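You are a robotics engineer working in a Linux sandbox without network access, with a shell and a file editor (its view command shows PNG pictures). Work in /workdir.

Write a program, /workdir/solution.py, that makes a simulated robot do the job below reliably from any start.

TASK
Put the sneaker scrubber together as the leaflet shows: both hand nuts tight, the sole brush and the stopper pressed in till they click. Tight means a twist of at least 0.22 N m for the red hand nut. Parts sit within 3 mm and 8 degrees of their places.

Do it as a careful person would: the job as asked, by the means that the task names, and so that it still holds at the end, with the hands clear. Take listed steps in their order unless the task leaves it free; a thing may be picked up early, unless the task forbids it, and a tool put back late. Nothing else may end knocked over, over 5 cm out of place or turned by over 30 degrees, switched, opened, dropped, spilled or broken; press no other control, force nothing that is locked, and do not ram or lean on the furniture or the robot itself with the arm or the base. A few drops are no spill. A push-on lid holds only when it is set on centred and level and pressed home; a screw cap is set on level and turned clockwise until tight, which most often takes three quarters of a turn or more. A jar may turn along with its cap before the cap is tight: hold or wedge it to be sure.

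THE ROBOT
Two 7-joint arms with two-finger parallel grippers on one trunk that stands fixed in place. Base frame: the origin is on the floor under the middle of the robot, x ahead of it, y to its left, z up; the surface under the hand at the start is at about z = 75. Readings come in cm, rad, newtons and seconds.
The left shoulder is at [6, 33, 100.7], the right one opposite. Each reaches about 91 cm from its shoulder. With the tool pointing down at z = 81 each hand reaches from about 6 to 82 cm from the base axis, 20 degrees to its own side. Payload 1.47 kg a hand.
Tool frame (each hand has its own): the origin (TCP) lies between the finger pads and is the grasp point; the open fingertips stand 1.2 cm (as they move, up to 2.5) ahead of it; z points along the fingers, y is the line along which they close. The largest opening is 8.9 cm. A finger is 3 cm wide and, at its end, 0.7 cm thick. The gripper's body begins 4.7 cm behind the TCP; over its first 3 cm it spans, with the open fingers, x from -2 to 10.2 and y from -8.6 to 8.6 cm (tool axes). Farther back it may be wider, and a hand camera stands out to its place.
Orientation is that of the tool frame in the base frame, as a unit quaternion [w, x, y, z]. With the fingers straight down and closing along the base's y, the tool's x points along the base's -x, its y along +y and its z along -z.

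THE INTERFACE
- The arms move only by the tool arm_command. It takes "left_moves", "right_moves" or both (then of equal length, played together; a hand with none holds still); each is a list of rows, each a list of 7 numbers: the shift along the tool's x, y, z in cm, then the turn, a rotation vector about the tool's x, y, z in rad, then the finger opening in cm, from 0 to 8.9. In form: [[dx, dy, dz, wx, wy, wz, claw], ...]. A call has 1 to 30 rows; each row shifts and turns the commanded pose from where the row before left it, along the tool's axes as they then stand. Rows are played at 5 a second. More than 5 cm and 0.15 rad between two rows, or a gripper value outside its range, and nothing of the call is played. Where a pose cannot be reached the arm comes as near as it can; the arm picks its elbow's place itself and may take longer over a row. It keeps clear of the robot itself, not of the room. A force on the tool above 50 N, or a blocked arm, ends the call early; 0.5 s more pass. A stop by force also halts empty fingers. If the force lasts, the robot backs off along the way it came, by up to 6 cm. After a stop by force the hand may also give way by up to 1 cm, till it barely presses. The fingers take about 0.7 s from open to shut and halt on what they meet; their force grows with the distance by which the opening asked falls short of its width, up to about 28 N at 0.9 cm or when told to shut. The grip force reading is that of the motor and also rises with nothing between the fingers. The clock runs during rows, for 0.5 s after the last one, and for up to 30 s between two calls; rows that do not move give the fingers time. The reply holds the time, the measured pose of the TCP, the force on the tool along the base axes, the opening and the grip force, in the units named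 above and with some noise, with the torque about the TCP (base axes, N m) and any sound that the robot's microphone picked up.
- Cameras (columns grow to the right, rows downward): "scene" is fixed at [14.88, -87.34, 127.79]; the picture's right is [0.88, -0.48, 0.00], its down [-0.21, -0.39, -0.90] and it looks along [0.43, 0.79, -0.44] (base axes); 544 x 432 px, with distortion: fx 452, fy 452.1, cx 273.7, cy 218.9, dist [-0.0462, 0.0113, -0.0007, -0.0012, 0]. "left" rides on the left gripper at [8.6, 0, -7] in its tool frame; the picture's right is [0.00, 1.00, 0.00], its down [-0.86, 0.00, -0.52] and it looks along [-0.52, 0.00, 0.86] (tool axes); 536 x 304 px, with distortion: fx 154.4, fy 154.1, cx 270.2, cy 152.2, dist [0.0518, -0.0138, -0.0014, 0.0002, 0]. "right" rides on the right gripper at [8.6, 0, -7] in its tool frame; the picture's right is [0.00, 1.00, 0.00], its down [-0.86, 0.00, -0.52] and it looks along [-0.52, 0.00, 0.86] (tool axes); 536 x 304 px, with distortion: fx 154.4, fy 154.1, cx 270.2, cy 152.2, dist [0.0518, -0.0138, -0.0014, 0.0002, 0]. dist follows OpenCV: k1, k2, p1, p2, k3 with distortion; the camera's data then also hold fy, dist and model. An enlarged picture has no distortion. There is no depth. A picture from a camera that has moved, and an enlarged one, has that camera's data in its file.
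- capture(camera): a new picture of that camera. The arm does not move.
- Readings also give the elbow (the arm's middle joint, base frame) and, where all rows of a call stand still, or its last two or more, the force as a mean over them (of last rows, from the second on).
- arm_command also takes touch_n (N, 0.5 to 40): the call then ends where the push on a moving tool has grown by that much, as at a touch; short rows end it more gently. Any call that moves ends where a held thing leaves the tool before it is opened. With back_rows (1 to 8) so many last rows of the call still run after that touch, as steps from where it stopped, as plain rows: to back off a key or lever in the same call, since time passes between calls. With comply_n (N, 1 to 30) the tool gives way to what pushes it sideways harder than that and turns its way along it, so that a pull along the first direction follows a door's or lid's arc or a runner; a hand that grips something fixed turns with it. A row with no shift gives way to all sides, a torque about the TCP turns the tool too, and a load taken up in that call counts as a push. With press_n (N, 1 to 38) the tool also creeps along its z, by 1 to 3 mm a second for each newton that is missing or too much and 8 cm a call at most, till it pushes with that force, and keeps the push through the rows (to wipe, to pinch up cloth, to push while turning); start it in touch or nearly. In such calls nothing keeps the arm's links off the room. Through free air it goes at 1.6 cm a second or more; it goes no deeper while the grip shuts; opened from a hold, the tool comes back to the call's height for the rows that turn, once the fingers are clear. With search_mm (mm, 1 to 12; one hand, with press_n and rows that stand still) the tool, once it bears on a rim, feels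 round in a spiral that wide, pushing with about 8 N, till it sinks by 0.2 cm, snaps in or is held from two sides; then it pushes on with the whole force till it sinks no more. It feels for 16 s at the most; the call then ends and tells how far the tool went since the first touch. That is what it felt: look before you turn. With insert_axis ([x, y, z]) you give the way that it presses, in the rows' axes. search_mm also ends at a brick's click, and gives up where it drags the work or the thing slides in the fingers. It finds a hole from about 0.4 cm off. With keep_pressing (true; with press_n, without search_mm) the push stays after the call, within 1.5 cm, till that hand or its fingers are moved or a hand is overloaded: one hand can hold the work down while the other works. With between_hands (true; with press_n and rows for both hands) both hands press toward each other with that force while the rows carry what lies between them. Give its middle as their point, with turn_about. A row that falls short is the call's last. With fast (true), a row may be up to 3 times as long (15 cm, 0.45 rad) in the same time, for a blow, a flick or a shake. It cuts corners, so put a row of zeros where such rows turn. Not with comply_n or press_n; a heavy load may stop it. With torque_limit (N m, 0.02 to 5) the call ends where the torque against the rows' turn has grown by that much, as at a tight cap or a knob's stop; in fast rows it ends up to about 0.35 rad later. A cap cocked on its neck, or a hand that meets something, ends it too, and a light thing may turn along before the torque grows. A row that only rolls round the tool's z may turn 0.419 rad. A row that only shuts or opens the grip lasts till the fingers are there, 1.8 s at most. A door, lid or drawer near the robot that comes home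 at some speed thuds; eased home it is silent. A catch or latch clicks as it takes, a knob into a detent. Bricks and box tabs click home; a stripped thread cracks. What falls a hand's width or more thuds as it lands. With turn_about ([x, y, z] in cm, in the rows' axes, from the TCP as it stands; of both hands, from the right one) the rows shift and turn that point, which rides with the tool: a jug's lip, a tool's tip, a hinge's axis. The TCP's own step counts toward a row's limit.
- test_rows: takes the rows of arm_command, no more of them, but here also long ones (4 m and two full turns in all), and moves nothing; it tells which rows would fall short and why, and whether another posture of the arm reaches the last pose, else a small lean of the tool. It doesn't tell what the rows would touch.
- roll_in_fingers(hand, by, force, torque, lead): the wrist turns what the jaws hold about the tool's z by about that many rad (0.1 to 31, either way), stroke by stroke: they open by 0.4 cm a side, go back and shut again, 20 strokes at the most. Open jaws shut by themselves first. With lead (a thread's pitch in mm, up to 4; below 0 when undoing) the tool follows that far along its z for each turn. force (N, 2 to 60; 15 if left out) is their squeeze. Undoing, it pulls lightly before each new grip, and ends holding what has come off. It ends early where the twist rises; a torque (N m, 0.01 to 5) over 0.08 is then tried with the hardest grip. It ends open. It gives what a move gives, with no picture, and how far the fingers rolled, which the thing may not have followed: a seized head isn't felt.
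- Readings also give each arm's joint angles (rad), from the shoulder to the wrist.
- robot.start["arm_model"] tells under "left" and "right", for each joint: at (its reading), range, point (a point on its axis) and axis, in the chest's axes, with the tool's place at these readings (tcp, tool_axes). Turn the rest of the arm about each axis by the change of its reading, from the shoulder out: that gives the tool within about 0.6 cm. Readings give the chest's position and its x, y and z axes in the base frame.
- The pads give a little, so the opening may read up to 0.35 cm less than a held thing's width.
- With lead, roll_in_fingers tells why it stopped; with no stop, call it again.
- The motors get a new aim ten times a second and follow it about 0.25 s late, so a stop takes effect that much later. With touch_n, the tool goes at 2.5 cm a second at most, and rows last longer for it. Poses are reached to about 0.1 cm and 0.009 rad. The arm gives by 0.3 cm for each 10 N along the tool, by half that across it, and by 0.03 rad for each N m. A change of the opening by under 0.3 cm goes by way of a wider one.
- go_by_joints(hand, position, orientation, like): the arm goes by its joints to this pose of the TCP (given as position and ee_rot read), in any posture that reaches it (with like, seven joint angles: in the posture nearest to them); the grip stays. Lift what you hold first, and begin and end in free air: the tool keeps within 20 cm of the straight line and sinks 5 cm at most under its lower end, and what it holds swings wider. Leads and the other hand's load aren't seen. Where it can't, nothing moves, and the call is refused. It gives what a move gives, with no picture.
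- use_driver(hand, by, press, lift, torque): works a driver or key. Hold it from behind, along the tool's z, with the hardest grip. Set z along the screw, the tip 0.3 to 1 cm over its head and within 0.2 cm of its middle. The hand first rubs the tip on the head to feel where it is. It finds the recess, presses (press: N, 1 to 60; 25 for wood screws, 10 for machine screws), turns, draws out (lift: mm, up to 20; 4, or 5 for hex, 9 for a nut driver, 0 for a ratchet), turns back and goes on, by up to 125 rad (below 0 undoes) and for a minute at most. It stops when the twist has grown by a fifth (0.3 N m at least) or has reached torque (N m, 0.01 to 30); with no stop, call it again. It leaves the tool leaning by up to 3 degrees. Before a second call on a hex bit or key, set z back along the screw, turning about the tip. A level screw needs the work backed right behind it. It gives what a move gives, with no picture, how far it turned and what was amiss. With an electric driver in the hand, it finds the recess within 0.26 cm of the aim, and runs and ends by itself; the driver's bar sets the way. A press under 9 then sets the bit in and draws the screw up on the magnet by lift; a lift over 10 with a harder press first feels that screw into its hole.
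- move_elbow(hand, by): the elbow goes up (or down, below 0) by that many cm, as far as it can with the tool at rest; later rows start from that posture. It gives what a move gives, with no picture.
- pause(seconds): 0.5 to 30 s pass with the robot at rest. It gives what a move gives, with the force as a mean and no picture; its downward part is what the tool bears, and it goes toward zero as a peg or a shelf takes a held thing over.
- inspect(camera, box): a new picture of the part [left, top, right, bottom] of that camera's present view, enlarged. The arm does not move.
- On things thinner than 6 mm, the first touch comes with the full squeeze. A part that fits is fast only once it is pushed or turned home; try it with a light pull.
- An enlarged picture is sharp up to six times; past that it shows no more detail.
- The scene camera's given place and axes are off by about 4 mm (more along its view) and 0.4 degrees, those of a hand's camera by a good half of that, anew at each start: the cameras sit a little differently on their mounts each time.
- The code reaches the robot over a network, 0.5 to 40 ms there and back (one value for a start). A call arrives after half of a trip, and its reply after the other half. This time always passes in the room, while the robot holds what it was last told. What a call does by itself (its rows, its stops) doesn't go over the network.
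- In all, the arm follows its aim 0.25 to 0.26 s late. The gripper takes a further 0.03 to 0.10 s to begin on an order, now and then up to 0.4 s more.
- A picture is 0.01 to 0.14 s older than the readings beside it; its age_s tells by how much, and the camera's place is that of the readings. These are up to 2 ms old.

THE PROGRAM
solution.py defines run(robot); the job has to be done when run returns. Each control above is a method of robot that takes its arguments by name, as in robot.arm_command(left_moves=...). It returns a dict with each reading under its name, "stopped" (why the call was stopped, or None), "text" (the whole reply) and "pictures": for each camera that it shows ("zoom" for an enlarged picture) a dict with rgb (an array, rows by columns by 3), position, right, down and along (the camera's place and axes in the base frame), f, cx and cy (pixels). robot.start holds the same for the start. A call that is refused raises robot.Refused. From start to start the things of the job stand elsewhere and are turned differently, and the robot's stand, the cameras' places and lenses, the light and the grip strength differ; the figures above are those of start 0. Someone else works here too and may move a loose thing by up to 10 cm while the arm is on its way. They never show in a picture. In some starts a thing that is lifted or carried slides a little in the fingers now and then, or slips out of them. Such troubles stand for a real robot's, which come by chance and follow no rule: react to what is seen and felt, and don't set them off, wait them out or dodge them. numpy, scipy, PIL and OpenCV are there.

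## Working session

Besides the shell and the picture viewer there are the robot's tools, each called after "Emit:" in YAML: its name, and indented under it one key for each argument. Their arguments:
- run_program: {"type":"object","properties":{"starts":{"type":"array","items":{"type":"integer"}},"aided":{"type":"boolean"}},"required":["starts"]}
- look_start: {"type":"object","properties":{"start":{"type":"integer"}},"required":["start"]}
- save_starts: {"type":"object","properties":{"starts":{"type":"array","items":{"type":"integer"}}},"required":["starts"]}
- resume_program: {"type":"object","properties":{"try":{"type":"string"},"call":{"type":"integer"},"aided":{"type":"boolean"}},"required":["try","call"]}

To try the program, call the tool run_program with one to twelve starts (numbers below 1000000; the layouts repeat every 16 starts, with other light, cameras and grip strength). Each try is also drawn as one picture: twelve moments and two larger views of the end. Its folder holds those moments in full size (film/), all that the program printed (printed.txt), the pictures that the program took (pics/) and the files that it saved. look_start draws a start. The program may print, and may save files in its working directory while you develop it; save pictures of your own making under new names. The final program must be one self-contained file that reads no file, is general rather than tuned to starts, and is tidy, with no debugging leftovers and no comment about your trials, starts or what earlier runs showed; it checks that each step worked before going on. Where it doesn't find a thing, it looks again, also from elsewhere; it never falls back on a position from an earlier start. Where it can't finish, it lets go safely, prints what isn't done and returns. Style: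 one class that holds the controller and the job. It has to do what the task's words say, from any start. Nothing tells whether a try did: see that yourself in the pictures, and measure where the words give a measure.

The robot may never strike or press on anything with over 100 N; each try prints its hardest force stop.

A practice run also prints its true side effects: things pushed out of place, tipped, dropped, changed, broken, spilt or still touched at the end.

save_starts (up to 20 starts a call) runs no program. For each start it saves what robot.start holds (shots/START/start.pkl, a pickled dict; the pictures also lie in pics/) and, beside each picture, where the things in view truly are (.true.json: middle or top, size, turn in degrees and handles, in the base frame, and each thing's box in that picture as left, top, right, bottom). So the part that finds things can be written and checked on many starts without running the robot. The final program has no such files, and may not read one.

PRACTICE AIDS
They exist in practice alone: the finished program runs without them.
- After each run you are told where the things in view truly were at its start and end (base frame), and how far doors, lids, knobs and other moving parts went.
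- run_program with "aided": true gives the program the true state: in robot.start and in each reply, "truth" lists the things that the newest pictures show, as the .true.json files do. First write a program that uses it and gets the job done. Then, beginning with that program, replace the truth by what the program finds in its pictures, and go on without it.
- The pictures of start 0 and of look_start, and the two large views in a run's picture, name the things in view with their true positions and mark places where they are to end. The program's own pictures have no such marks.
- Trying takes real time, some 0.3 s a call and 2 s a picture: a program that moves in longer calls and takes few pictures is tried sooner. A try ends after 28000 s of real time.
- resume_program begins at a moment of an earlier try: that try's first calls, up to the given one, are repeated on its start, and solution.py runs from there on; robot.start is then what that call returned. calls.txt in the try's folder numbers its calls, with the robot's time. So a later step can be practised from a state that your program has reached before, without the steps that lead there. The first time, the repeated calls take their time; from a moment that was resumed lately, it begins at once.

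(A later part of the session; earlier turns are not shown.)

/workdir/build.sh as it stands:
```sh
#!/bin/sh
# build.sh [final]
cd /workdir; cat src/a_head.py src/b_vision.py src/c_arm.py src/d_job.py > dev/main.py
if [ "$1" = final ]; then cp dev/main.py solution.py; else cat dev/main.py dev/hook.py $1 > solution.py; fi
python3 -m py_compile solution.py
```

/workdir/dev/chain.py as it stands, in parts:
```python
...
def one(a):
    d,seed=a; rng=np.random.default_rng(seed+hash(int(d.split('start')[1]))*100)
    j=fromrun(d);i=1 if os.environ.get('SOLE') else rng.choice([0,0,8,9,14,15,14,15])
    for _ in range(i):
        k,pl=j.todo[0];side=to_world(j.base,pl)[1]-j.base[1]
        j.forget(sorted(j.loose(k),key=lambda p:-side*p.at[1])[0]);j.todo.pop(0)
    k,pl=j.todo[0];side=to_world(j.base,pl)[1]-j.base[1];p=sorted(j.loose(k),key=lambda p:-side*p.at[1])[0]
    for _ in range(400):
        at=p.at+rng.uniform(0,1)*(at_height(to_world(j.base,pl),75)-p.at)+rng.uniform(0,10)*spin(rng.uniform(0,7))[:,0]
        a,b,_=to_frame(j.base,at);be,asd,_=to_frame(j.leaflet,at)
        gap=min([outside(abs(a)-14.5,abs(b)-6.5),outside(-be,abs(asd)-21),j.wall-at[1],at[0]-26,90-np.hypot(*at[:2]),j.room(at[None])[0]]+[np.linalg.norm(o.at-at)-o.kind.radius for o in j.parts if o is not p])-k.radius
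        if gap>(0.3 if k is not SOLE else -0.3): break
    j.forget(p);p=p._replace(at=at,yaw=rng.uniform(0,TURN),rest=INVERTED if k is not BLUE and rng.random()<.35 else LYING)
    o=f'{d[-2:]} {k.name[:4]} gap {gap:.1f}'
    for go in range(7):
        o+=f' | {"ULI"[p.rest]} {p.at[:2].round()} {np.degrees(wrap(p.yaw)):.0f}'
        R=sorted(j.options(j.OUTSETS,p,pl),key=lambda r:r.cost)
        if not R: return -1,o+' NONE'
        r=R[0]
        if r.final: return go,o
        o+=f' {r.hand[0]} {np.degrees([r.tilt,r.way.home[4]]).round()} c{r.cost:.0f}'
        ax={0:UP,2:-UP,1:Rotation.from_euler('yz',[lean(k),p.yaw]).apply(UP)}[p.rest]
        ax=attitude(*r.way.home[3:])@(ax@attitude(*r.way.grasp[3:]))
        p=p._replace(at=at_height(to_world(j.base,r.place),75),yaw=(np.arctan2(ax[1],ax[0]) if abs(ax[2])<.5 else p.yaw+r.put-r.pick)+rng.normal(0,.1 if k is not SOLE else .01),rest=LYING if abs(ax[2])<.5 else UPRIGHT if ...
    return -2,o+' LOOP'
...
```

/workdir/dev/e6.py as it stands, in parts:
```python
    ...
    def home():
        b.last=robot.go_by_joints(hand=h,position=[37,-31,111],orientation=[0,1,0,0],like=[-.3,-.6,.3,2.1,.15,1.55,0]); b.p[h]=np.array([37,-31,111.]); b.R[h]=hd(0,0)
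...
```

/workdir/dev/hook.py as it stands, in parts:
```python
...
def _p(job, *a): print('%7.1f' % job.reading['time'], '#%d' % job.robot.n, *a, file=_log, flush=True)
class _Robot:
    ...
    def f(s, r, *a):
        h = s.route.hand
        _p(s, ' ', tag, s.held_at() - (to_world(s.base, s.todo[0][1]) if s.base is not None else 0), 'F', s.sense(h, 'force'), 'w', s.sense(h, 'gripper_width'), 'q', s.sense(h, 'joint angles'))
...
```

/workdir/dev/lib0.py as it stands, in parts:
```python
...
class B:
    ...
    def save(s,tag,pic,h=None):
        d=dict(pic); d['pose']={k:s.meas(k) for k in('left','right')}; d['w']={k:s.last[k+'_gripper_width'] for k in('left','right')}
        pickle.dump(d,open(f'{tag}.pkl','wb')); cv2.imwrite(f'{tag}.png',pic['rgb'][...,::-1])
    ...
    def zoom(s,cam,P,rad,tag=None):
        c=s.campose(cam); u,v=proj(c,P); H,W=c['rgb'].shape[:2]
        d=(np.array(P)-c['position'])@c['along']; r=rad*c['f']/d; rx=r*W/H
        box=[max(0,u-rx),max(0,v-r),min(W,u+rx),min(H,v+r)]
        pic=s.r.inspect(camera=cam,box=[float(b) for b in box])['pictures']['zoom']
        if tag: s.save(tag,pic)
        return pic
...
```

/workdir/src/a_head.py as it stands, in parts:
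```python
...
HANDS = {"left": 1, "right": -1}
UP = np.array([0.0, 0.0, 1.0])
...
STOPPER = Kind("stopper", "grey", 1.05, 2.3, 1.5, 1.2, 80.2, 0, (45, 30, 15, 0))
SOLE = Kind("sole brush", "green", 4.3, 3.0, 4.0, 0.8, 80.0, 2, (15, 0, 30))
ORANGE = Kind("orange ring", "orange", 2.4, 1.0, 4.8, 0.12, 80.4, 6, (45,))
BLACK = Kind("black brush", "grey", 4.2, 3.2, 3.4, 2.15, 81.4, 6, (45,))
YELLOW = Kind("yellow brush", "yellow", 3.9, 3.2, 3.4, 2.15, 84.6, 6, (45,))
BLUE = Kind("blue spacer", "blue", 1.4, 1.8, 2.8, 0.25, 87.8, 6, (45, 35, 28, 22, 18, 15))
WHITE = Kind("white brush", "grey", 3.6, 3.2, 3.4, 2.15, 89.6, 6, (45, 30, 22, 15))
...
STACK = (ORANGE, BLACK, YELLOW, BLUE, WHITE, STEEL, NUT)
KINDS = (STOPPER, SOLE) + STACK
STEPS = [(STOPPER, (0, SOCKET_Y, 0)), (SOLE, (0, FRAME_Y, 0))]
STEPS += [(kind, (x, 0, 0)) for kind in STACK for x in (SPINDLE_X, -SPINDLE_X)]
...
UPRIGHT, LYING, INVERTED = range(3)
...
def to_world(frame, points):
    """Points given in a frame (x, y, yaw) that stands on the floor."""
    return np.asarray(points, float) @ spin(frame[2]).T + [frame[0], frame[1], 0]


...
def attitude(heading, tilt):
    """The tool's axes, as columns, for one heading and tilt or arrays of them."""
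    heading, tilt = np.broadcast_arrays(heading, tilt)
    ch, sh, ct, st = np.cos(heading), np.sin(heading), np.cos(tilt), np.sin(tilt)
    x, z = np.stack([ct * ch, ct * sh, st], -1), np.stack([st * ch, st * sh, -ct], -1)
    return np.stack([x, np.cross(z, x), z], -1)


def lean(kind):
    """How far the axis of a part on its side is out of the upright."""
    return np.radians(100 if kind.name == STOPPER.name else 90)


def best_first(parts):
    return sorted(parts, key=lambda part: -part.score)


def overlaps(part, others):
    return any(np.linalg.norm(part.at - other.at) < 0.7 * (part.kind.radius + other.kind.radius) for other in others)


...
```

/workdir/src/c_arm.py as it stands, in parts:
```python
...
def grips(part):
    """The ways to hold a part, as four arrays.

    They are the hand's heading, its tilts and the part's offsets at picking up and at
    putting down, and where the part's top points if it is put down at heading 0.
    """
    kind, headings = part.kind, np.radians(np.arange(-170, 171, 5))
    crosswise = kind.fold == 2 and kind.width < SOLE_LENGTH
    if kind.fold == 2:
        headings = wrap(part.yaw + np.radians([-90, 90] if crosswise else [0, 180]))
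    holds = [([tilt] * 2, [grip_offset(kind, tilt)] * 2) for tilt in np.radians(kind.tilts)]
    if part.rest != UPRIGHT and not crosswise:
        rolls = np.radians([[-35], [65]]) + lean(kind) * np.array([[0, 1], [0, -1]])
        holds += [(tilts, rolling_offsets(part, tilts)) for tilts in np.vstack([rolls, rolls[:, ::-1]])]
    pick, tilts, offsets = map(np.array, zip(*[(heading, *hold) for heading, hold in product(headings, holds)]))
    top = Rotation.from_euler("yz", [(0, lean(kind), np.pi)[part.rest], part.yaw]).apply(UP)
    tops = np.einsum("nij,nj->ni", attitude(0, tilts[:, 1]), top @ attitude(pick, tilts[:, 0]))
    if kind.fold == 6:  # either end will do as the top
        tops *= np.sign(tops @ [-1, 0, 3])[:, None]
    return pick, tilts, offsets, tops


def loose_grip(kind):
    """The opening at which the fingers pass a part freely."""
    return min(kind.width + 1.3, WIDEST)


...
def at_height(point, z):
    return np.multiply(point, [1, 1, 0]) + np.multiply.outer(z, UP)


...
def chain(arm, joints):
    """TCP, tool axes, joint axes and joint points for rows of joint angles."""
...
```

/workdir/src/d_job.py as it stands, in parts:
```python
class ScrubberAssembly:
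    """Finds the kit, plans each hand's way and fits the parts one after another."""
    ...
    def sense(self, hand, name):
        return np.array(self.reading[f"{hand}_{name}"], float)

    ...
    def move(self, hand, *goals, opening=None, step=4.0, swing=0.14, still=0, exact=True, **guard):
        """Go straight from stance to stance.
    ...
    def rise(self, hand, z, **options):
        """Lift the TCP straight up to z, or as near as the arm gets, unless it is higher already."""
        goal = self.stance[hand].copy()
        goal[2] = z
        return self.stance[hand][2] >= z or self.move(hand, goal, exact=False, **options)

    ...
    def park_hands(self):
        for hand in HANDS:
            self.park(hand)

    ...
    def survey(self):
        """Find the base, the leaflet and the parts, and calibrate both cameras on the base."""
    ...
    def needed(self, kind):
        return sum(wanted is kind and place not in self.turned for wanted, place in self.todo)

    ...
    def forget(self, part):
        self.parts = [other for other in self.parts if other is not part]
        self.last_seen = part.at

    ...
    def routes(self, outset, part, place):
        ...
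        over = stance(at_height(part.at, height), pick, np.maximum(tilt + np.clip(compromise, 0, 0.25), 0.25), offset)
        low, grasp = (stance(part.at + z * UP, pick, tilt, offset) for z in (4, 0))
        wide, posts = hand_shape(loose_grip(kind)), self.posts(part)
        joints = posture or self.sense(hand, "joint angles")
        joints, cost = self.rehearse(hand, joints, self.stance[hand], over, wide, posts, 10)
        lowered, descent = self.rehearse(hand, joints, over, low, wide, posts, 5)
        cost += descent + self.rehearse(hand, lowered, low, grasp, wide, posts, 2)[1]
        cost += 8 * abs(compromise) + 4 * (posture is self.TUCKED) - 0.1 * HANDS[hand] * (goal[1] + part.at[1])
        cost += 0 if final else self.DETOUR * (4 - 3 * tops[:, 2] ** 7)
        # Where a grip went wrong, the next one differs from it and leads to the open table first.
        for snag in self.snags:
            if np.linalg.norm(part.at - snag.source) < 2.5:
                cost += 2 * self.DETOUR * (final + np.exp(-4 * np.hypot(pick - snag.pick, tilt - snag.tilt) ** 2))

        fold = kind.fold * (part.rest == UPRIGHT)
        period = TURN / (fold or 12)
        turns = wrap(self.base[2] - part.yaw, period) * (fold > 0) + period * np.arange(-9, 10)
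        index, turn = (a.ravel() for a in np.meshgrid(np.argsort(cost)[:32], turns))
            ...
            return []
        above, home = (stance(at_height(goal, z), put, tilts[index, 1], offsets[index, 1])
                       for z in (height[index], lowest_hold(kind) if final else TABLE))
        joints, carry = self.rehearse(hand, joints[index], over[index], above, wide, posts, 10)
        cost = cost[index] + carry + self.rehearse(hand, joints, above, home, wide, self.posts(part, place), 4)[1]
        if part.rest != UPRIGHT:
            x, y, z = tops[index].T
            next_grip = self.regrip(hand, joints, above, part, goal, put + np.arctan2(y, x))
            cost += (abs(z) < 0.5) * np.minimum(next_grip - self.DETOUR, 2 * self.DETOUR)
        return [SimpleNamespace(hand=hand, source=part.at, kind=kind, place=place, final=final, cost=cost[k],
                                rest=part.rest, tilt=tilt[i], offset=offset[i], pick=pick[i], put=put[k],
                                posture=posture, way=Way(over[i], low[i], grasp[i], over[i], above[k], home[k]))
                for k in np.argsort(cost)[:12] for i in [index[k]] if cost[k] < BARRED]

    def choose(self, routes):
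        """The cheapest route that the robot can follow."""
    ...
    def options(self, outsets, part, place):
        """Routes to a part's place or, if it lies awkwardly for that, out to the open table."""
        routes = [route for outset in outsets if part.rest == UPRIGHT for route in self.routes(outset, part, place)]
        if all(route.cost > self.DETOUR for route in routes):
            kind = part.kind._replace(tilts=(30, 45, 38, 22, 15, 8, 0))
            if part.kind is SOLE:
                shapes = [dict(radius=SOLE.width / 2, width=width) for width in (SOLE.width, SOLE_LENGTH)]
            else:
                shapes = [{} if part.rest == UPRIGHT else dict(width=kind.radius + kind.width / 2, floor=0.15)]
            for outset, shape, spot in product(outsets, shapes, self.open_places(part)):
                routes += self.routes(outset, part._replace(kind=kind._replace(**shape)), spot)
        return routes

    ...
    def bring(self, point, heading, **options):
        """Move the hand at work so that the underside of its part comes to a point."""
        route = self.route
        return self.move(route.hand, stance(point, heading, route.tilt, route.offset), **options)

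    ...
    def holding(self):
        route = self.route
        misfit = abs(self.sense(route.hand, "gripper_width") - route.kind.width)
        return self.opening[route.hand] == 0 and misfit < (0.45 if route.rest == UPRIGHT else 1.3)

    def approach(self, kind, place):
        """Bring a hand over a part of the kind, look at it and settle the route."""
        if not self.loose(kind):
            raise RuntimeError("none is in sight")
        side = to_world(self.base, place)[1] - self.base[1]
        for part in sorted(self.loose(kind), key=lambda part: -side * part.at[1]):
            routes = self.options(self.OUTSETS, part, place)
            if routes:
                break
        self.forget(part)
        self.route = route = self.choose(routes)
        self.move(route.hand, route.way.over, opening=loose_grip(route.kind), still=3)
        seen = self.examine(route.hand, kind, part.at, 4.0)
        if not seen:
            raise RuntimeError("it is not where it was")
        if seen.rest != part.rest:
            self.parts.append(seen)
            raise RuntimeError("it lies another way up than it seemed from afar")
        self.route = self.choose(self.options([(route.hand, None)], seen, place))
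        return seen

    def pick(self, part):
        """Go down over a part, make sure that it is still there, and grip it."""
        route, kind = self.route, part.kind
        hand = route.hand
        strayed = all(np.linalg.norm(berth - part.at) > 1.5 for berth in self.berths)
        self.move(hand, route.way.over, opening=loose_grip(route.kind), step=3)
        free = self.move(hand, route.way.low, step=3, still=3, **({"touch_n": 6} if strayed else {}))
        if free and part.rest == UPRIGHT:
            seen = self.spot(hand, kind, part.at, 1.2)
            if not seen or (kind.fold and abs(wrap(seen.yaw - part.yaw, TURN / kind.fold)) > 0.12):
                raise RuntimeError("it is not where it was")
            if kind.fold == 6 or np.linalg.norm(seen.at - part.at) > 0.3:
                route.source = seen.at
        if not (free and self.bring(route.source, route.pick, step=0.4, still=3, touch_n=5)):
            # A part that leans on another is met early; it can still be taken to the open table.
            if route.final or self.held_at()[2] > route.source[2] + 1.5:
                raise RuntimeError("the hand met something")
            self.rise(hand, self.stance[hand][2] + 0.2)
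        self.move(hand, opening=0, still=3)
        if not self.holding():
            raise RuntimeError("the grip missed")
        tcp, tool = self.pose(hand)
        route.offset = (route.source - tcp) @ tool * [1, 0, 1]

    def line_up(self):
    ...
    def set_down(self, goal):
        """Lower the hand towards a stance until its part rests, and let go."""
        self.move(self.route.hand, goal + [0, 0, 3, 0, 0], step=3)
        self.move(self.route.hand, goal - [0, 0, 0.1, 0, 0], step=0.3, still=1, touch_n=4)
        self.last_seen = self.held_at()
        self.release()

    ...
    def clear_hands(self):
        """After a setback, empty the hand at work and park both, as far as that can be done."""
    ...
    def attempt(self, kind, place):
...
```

View /workdir/m1.png

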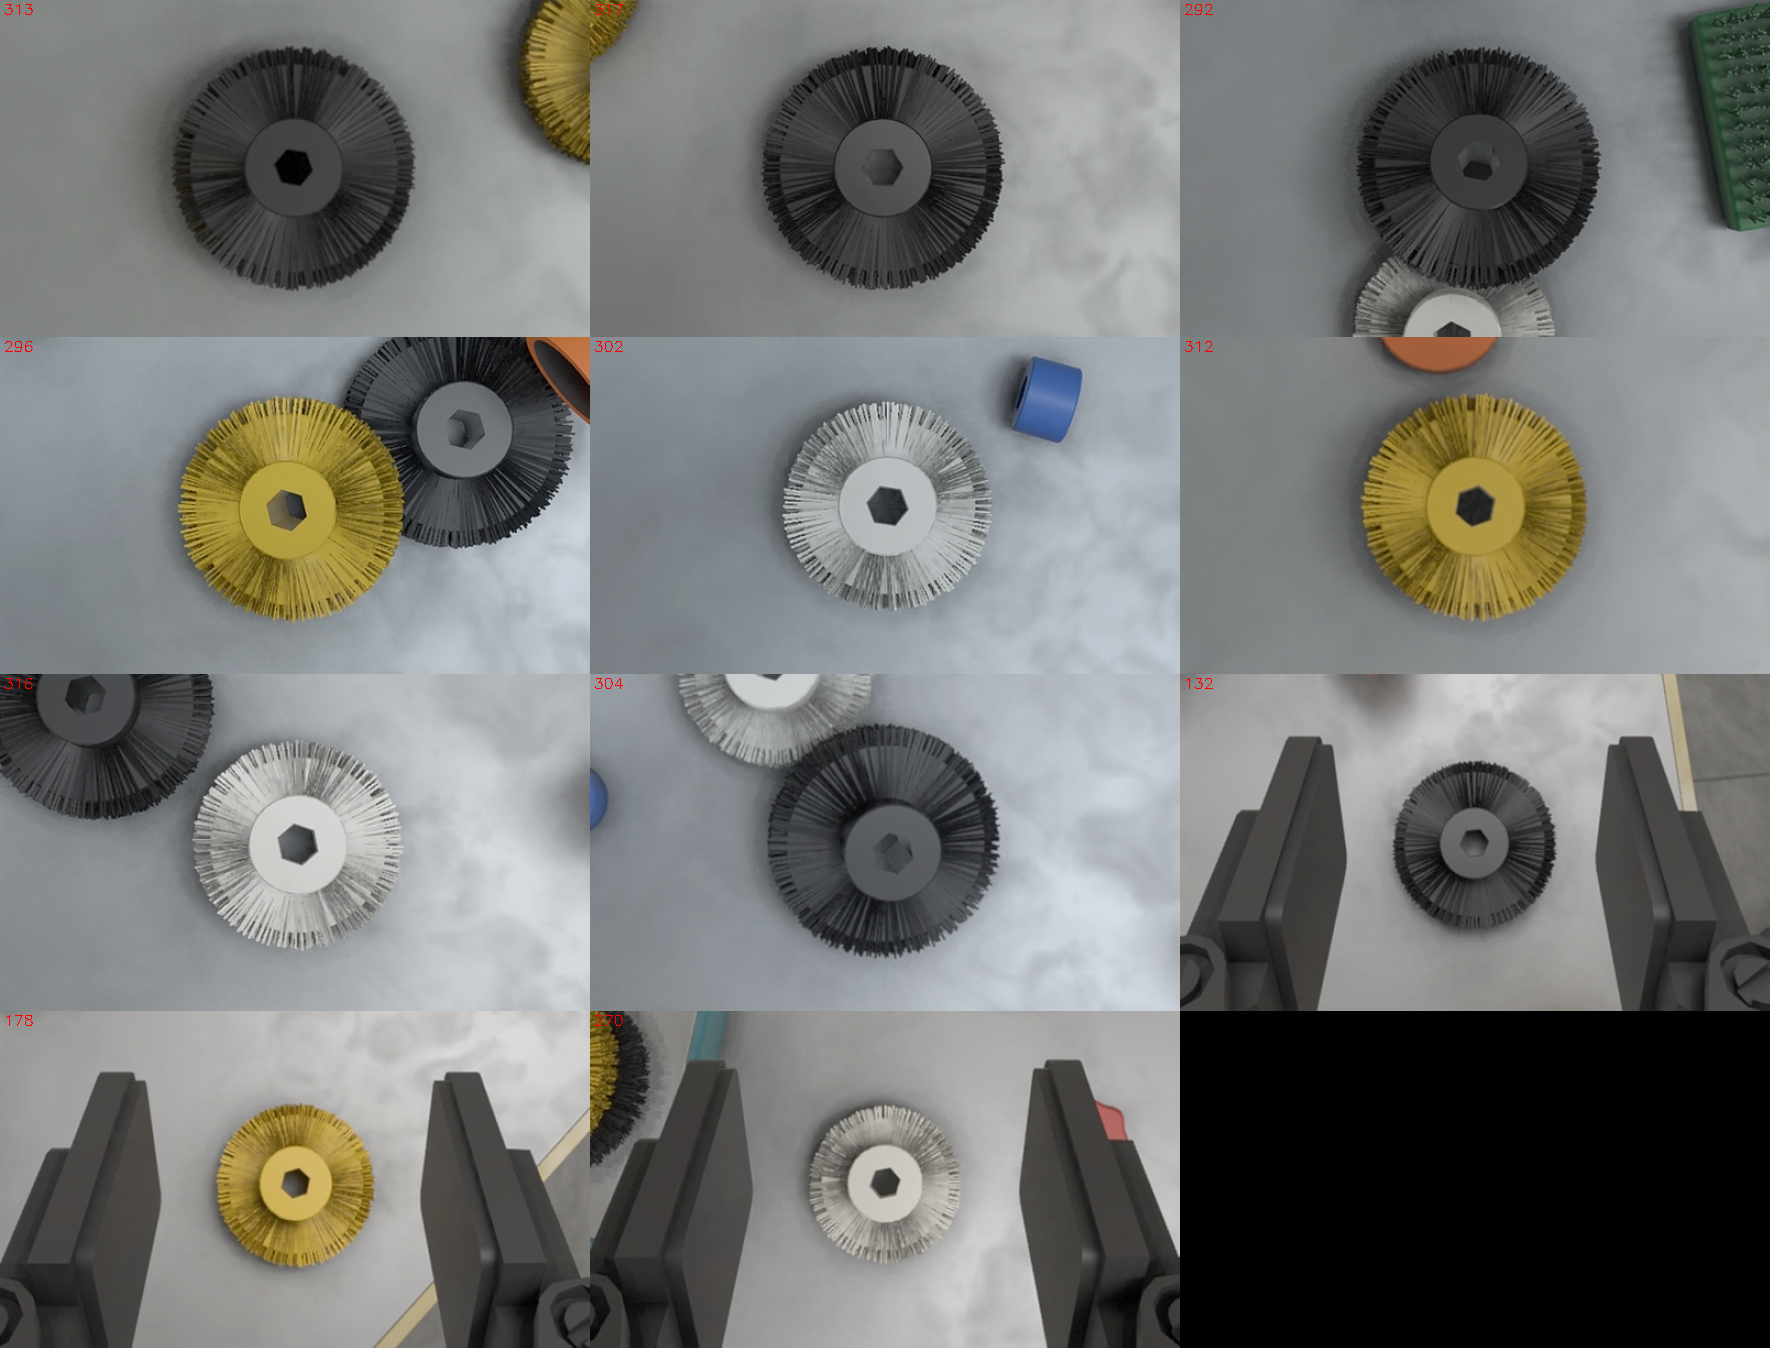

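```bash
cd /workdir && grep -c "" /dev/null; for f in runs/01[3-8]*/printed.txt runs/02[45]*/printed.txt; do echo "$f: $(cut -c1-60 $f | sed 's/stopped in row \([0-9]*\).*/SLIP r\1/' | tr '\n' ';')"; done | cut -c6-330; python3 - <<'E'
from PIL import Image, ImageDraw
import glob,json,numpy as np
F=sorted(glob.glob('runs/025_start32/pics/*zoom.png'))
F=[f for f in F if 195<int(f.split('/')[-1][:3])<340]
W,H=320,182
im=Image.new('RGB',(6*W,((len(F)+5)//6)*H))
for i,n in enumerate(F):
    a=Image.open(n).convert('RGB').resize((W,H))
    ImageDraw.Draw(a).text((4,4),n.split('/')[-1][:3],fill=(255,0,0))
    im.paste(a,((i%6)*W,(i//6)*H))
im.save('/tmp/s32.png')
E
```

```text
0
013_start21/printed.txt: black brush: the base is not where it was;black brush: the base is not where it was;black brush: the base is not where it was;black brush: the base is not where it was;black brush: the base is not where it was;black brush: the base is not where it was;Not done: black brush, black brush, yellow brush
014_start16/printed.txt: The scrubber is assembled.;
014_start17/printed.txt: steel ring: no hand has a free way;steel ring: no hand has a free way;steel ring: no hand has a free way;Not done: steel ring, hand nut, hand nut;
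014_start20/printed.txt: yellow brush: SLIP r9;yellow brush: SLIP r9;blue spacer: the fingers met something;blue spacer: the fingers met something;blue spacer: the fingers met something;Not done: blue spacer, blue spacer, white brush, white brush;
014_start23/printed.txt: black brush: SLIP r9;yellow brush: SLIP r7;blue spacer: it was moved;The scrubber is assembled.;
014_start25/printed.txt: blue spacer: it was moved;The scrubber is assembled.;
014_start27/printed.txt: blue spacer: no hand has a free way;blue spacer: no hand has a free way;blue spacer: no hand has a free way;Not done: blue spacer, white brush, white brush, steel ring,;
014_start28/printed.txt: yellow brush: it was moved;yellow brush: the fingers met something;yellow brush: the fingers met something;Not done: yellow brush, blue spacer, blue spacer, white brus;
014_start30/printed.txt: steel ring: SLIP r8;hand nut: a pose was out of reach;Traceback (most recent call last):;  File "solution.py", line 885, in work;    self.install(kind, place);    ~~~~~~~~~~~~^^^^^^^^^^^^^;  File "solution.py", line 921, in g;    try: r = f(s, *a, **k);             ~^^^^^^^^^^^^;  File "solution.py"
015_start11/printed.txt: 
016_start18/printed.txt: yellow brush: the grip missed;blue spacer: it does not go down the spindle;The scrubber is assembled.;
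016_start19/printed.txt: stopper: the grip missed;sole brush: it is not where it was;sole brush: no hand has a free way;sole brush: no hand has a free way;sole brush: no hand has a free way;sole brush: no hand has a free way;sole brush: no hand has a free way;sole brush: no hand has a free way;sole brush: no hand has a free
016_start20/printed.txt: white brush: it does not go down the spindle;white brush: none is in sight;white brush: none is in sight;white brush: none is in sight;white brush: none is in sight;white brush: none is in sight;white brush: none is in sight;white brush: none is in sight;Not done: white brush, steel ring, steel ring
016_start27/printed.txt: sole brush: it is not where it was;The scrubber is assembled.;
016_start30/printed.txt: orange ring: it does not go down the spindle;yellow brush: it does not go down the spindle;yellow brush: none is in sight;yellow brush: none is in sight;yellow brush: none is in sight;yellow brush: none is in sight;yellow brush: none is in sight;yellow brush: none is in sight;yellow brush: none is i
017_start19/printed.txt: black brush: SLIP r7;The scrubber is assembled.;
017_start22/printed.txt: The scrubber is assembled.;
017_start28/printed.txt: orange ring: the grip missed;The scrubber is assembled.;
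017_start30/printed.txt: yellow brush: the grip missed;The scrubber is assembled.;
018_start24/printed.txt: The scrubber is assembled.;
018_start26/printed.txt: steel ring: SLIP r8;The scrubber is assembled.;
018_start29/printed.txt: The scrubber is assembled.;
018_start31/printed.txt: white brush: SLIP r8;white brush: SLIP r9;The scrubber is assembled.;
018_start33/printed.txt: yellow brush: SLIP r12;hand nut: SLIP r13;hand nut: the hand met something;hand nut: none is in sight;hand nut: the hand met something;hand nut: the hand met something;hand nut: the hand met something;hand nut: none is in sight;hand nut: it does not go down the spindle;hand nut: none is in sight;han
018_start36/printed.txt: The scrubber is assembled.;
018_start37/printed.txt: white brush: SLIP r7;The scrubber is assembled.;
024_start33/printed.txt: steel ring: SLIP r11;The scrubber is assembled.;
024_start45/printed.txt: blue spacer: it is not where it was;The scrubber is assembled.;
025_start32/printed.txt: yellow brush: SLIP r10;yellow brush: the grip missed;yellow brush: SLIP r19;The scrubber is assembled.;
025_start34/printed.txt: steel ring: SLIP r12;The scrubber is assembled.;
025_start35/printed.txt: stopper: the grip missed;The scrubber is assembled.;
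025_start38/printed.txt: orange ring: SLIP r7;The scrubber is assembled.;
025_start39/printed.txt: The scrubber is assembled.;
025_start40/printed.txt: The scrubber is assembled.;
025_start41/printed.txt: sole brush: SLIP r8;sole brush: it did not click;sole brush: it did not click;sole brush: it did not click;sole brush: it did not click;Not done: sole brush, orange ring, orange ring, black brush,;
025_start42/printed.txt: black brush: it is not where it was;The scrubber is assembled.;
025_start43/printed.txt: sole brush: it is not where it was;The scrubber is assembled.;
025_start44/printed.txt: The scrubber is assembled.;
025_start46/printed.txt: stopper: SLIP r12;stopper: it is not where it was;stopper: it is not where it was;white brush: SLIP r10;The scrubber is assembled.;
025_start47/printed.txt: stopper: it is not where it was;yellow brush: SLIP r7;The scrubber is assembled.;
```

View /tmp/s32.png

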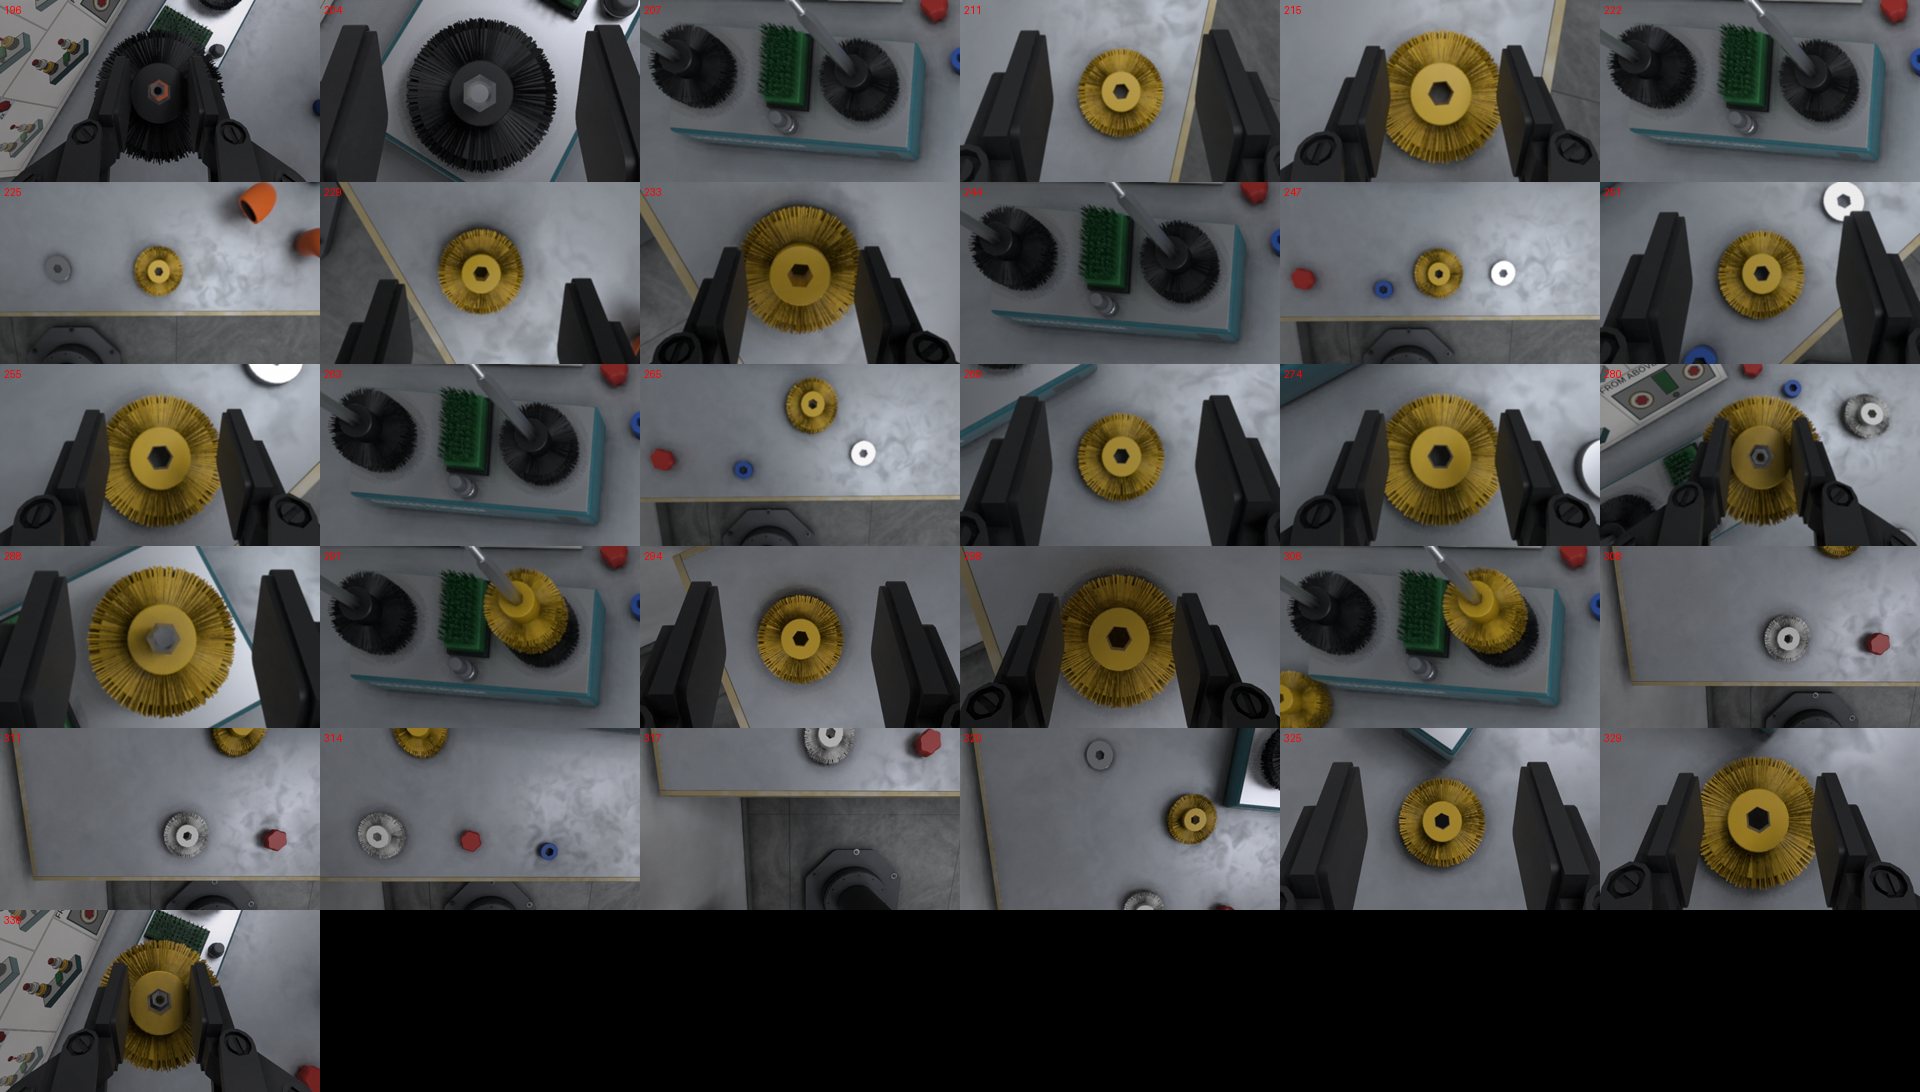

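```bash
cd /workdir && python3 - <<'E'
from dev.ed import *
sub('src/a_head.py',("KINDS = (STOPPER, SOLE) + STACK\n","WHEELS = (BLACK, YELLOW, WHITE)\nKINDS = (STOPPER, SOLE) + STACK\n"))
sub('src/c_arm.py',
("""    if part.rest != UPRIGHT and not crosswise:
""","""    if kind.fold == 6 and part.rest == INVERTED:
        # A wheel is held by its rim and let go just past standing on it, so that it tips over.
        tilts = np.radians([65, -53])
        holds.append((tilts, np.einsum("ni,nij->nj", [[0, 0, -2.6], [3.6, 0, -5.2]], attitude(0, tilts))))
    elif part.rest != UPRIGHT and not crosswise:
"""),
("    if kind.fold == 6:  # either","    if kind.fold == 6 and part.rest == LYING:  # either"))
sub(J,("dict(width=kind.radius + kind.width / 2, floor=0.15)","dict(width=2 * kind.radius, floor=0.15)"),
("(abs(z) < 0.5) * np.minimum","(abs(z) < 0.4) * np.minimum"),
("""        if seen.rest != part.rest:
""","""        if kind in WHEELS:  # they look alike either way up
            seen = seen._replace(rest=part.rest)
        if seen.rest != part.rest:
"""),
("""        if not (free and self.bring(route.source, route.pick, step=0.4, still=3, touch_n=5)):
""","""        free = free and self.bring(route.source, route.pick, step=0.4, still=3, touch_n=5)
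        if not free:
"""),
("""        if not self.holding():
            raise RuntimeError("the grip missed")
""","""        if not self.holding():
            if not free and kind in WHEELS and part.rest == UPRIGHT:  # no hub stands out
                self.parts.append(part._replace(rest=INVERTED))
            raise RuntimeError("the grip missed")
"""))
E
cat > dev/x_flip.py <<'E'

def run(robot):
    job = ScrubberAssembly(robot); R = job.robot
    rng = np.random.default_rng(int(1000 * abs(robot.start["left_position"][0])))
    for hand in HANDS: job.rise(hand, 111.0)
    job.park_hands(); job.survey(); job.park_hands()
    def truth(kind):
        return [(t['centre'], t['tilt']) for t in R.truth if kind.name.split()[0] in t['name'] and kind.name.split()[-1] in t['name']]
    p = job.loose(SOLE)[0]; job.forget(p); p = p._replace(rest=INVERTED)
    for go in range(2):
        try:
            job.route = r = job.choose(job.options(job.OUTSETS, p, STEPS[1][1]))
            job.move(r.hand, r.way.over, opening=loose_grip(r.kind), still=3)
            job.pick(p); job.move(r.hand, r.way.lifted, r.way.above, step=3); job.set_down(r.way.home)
        except RuntimeError as e:
            print('setup', e); job.clear_hands(); break
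        job.park_hands()
        ax = {0: UP, 2: -UP, 1: Rotation.from_euler('yz', [lean(SOLE), p.yaw]).apply(UP)}[p.rest]
        ax = attitude(*r.way.home[3:]) @ (ax @ attitude(*r.way.grasp[3:]))
        rest = LYING if abs(ax[2]) < .5 else INVERTED
        p = p._replace(at=at_height(to_world(job.base, r.place), 75), rest=rest, yaw=np.arctan2(ax[1], ax[0]) if rest == LYING else p.yaw + r.put - r.pick)
    pick = job.pick
    def picking(part):
        r = job.route
        print('  pick', part.kind.name[:5], 'ULI'[part.rest], part.at[:2].round(), np.degrees([r.tilt, r.way.home[4]]).round(), 'final' if r.final else 'detour', [t[1] for t in truth(part.kind)])
        pick(part); _p(job, 'PICKED', job.sense(r.hand, 'gripper_width'))
        if r.final and part.kind in WHEELS:
            job.ok = True; raise RuntimeError('OK')
    job.pick = picking
    print('sole', any(job.attempt(*STEPS[1]) for _ in range(12))); job.todo.pop(1)
    for i in (4, 6, 10):
        kind, place = STEPS[i + rng.integers(2)]; job.ok = False; job.snags = []
        side = to_world(job.base, place)[1] - job.base[1]
        p, *others = sorted(job.loose(kind), key=lambda p: -side * p.at[1])
        job.forget(p); job.parts.append(p._replace(rest=INVERTED))
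        loose = ScrubberAssembly.loose
        job.needed = lambda k: 1 if k is kind else ScrubberAssembly.needed(job, k)
        job.loose = lambda k: best_first(q for q in job.parts if q.kind is k and not overlaps(q, others))[:1]
        for _ in range(8):
            job.attempt(kind, place)
            if job.ok: break
E
./build.sh dev/x_flip.py; python3 - <<'E'
s=open('dev/chain.py').read()
s=s.replace("i=1 if os.environ.get('SOLE') else","i=1 if os.environ.get('SOLE') else rng.choice([4,5,6,7,10,11]) if os.environ.get('WHEEL') else").replace("rest=INVERTED if k is not BLUE and rng.random()<.35","rest=INVERTED if k in WHEELS or k is not BLUE and rng.random()<.35").replace("abs(ax[2])<.5","abs(ax[2])<.4").replace("or k.fold==6 else","or k in (BLUE,ORANGE) else")
open('dev/chain.py','w').write(s)
E
WHEEL=1 python3 -m dev.chain 4 $(cat dev/RUNS)
```

```text
(array([-2,  1]), array([ 1, 63]))
31 yell gap 1.4 | I [42. 22.] 17 l [0. 0.] c136 | I [39. 29.] 15 l [0. 0.] c136 | I [39. 29.] 6 l [0. 0.] c136 | I [39. 29.] 10 l [0. 0.] c136 | I [39. 29.] 7 l [0. 0.] c136 | I [39. 29.] -1 l [0. 0.] c136 | I [39. 29.] -8 l [0. 0.] c136 LOOP
```

```bash
cd /workdir && python3 - <<'E'
from dev.ed import *
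sub(J,("""        cost += 0 if final else self.DETOUR * (4 - 3 * tops[:, 2] ** 7)
""","""        idle = (tilts[:, 0] == tilts[:, 1]) * (np.linalg.norm((goal - part.at)[:2]) < 3)
        cost += 0 if final else self.DETOUR * (4 - 3 * tops[:, 2] ** 7 + idle)
"""))
E
./build.sh dev/x_flip.py
```

```text
(no output)
```

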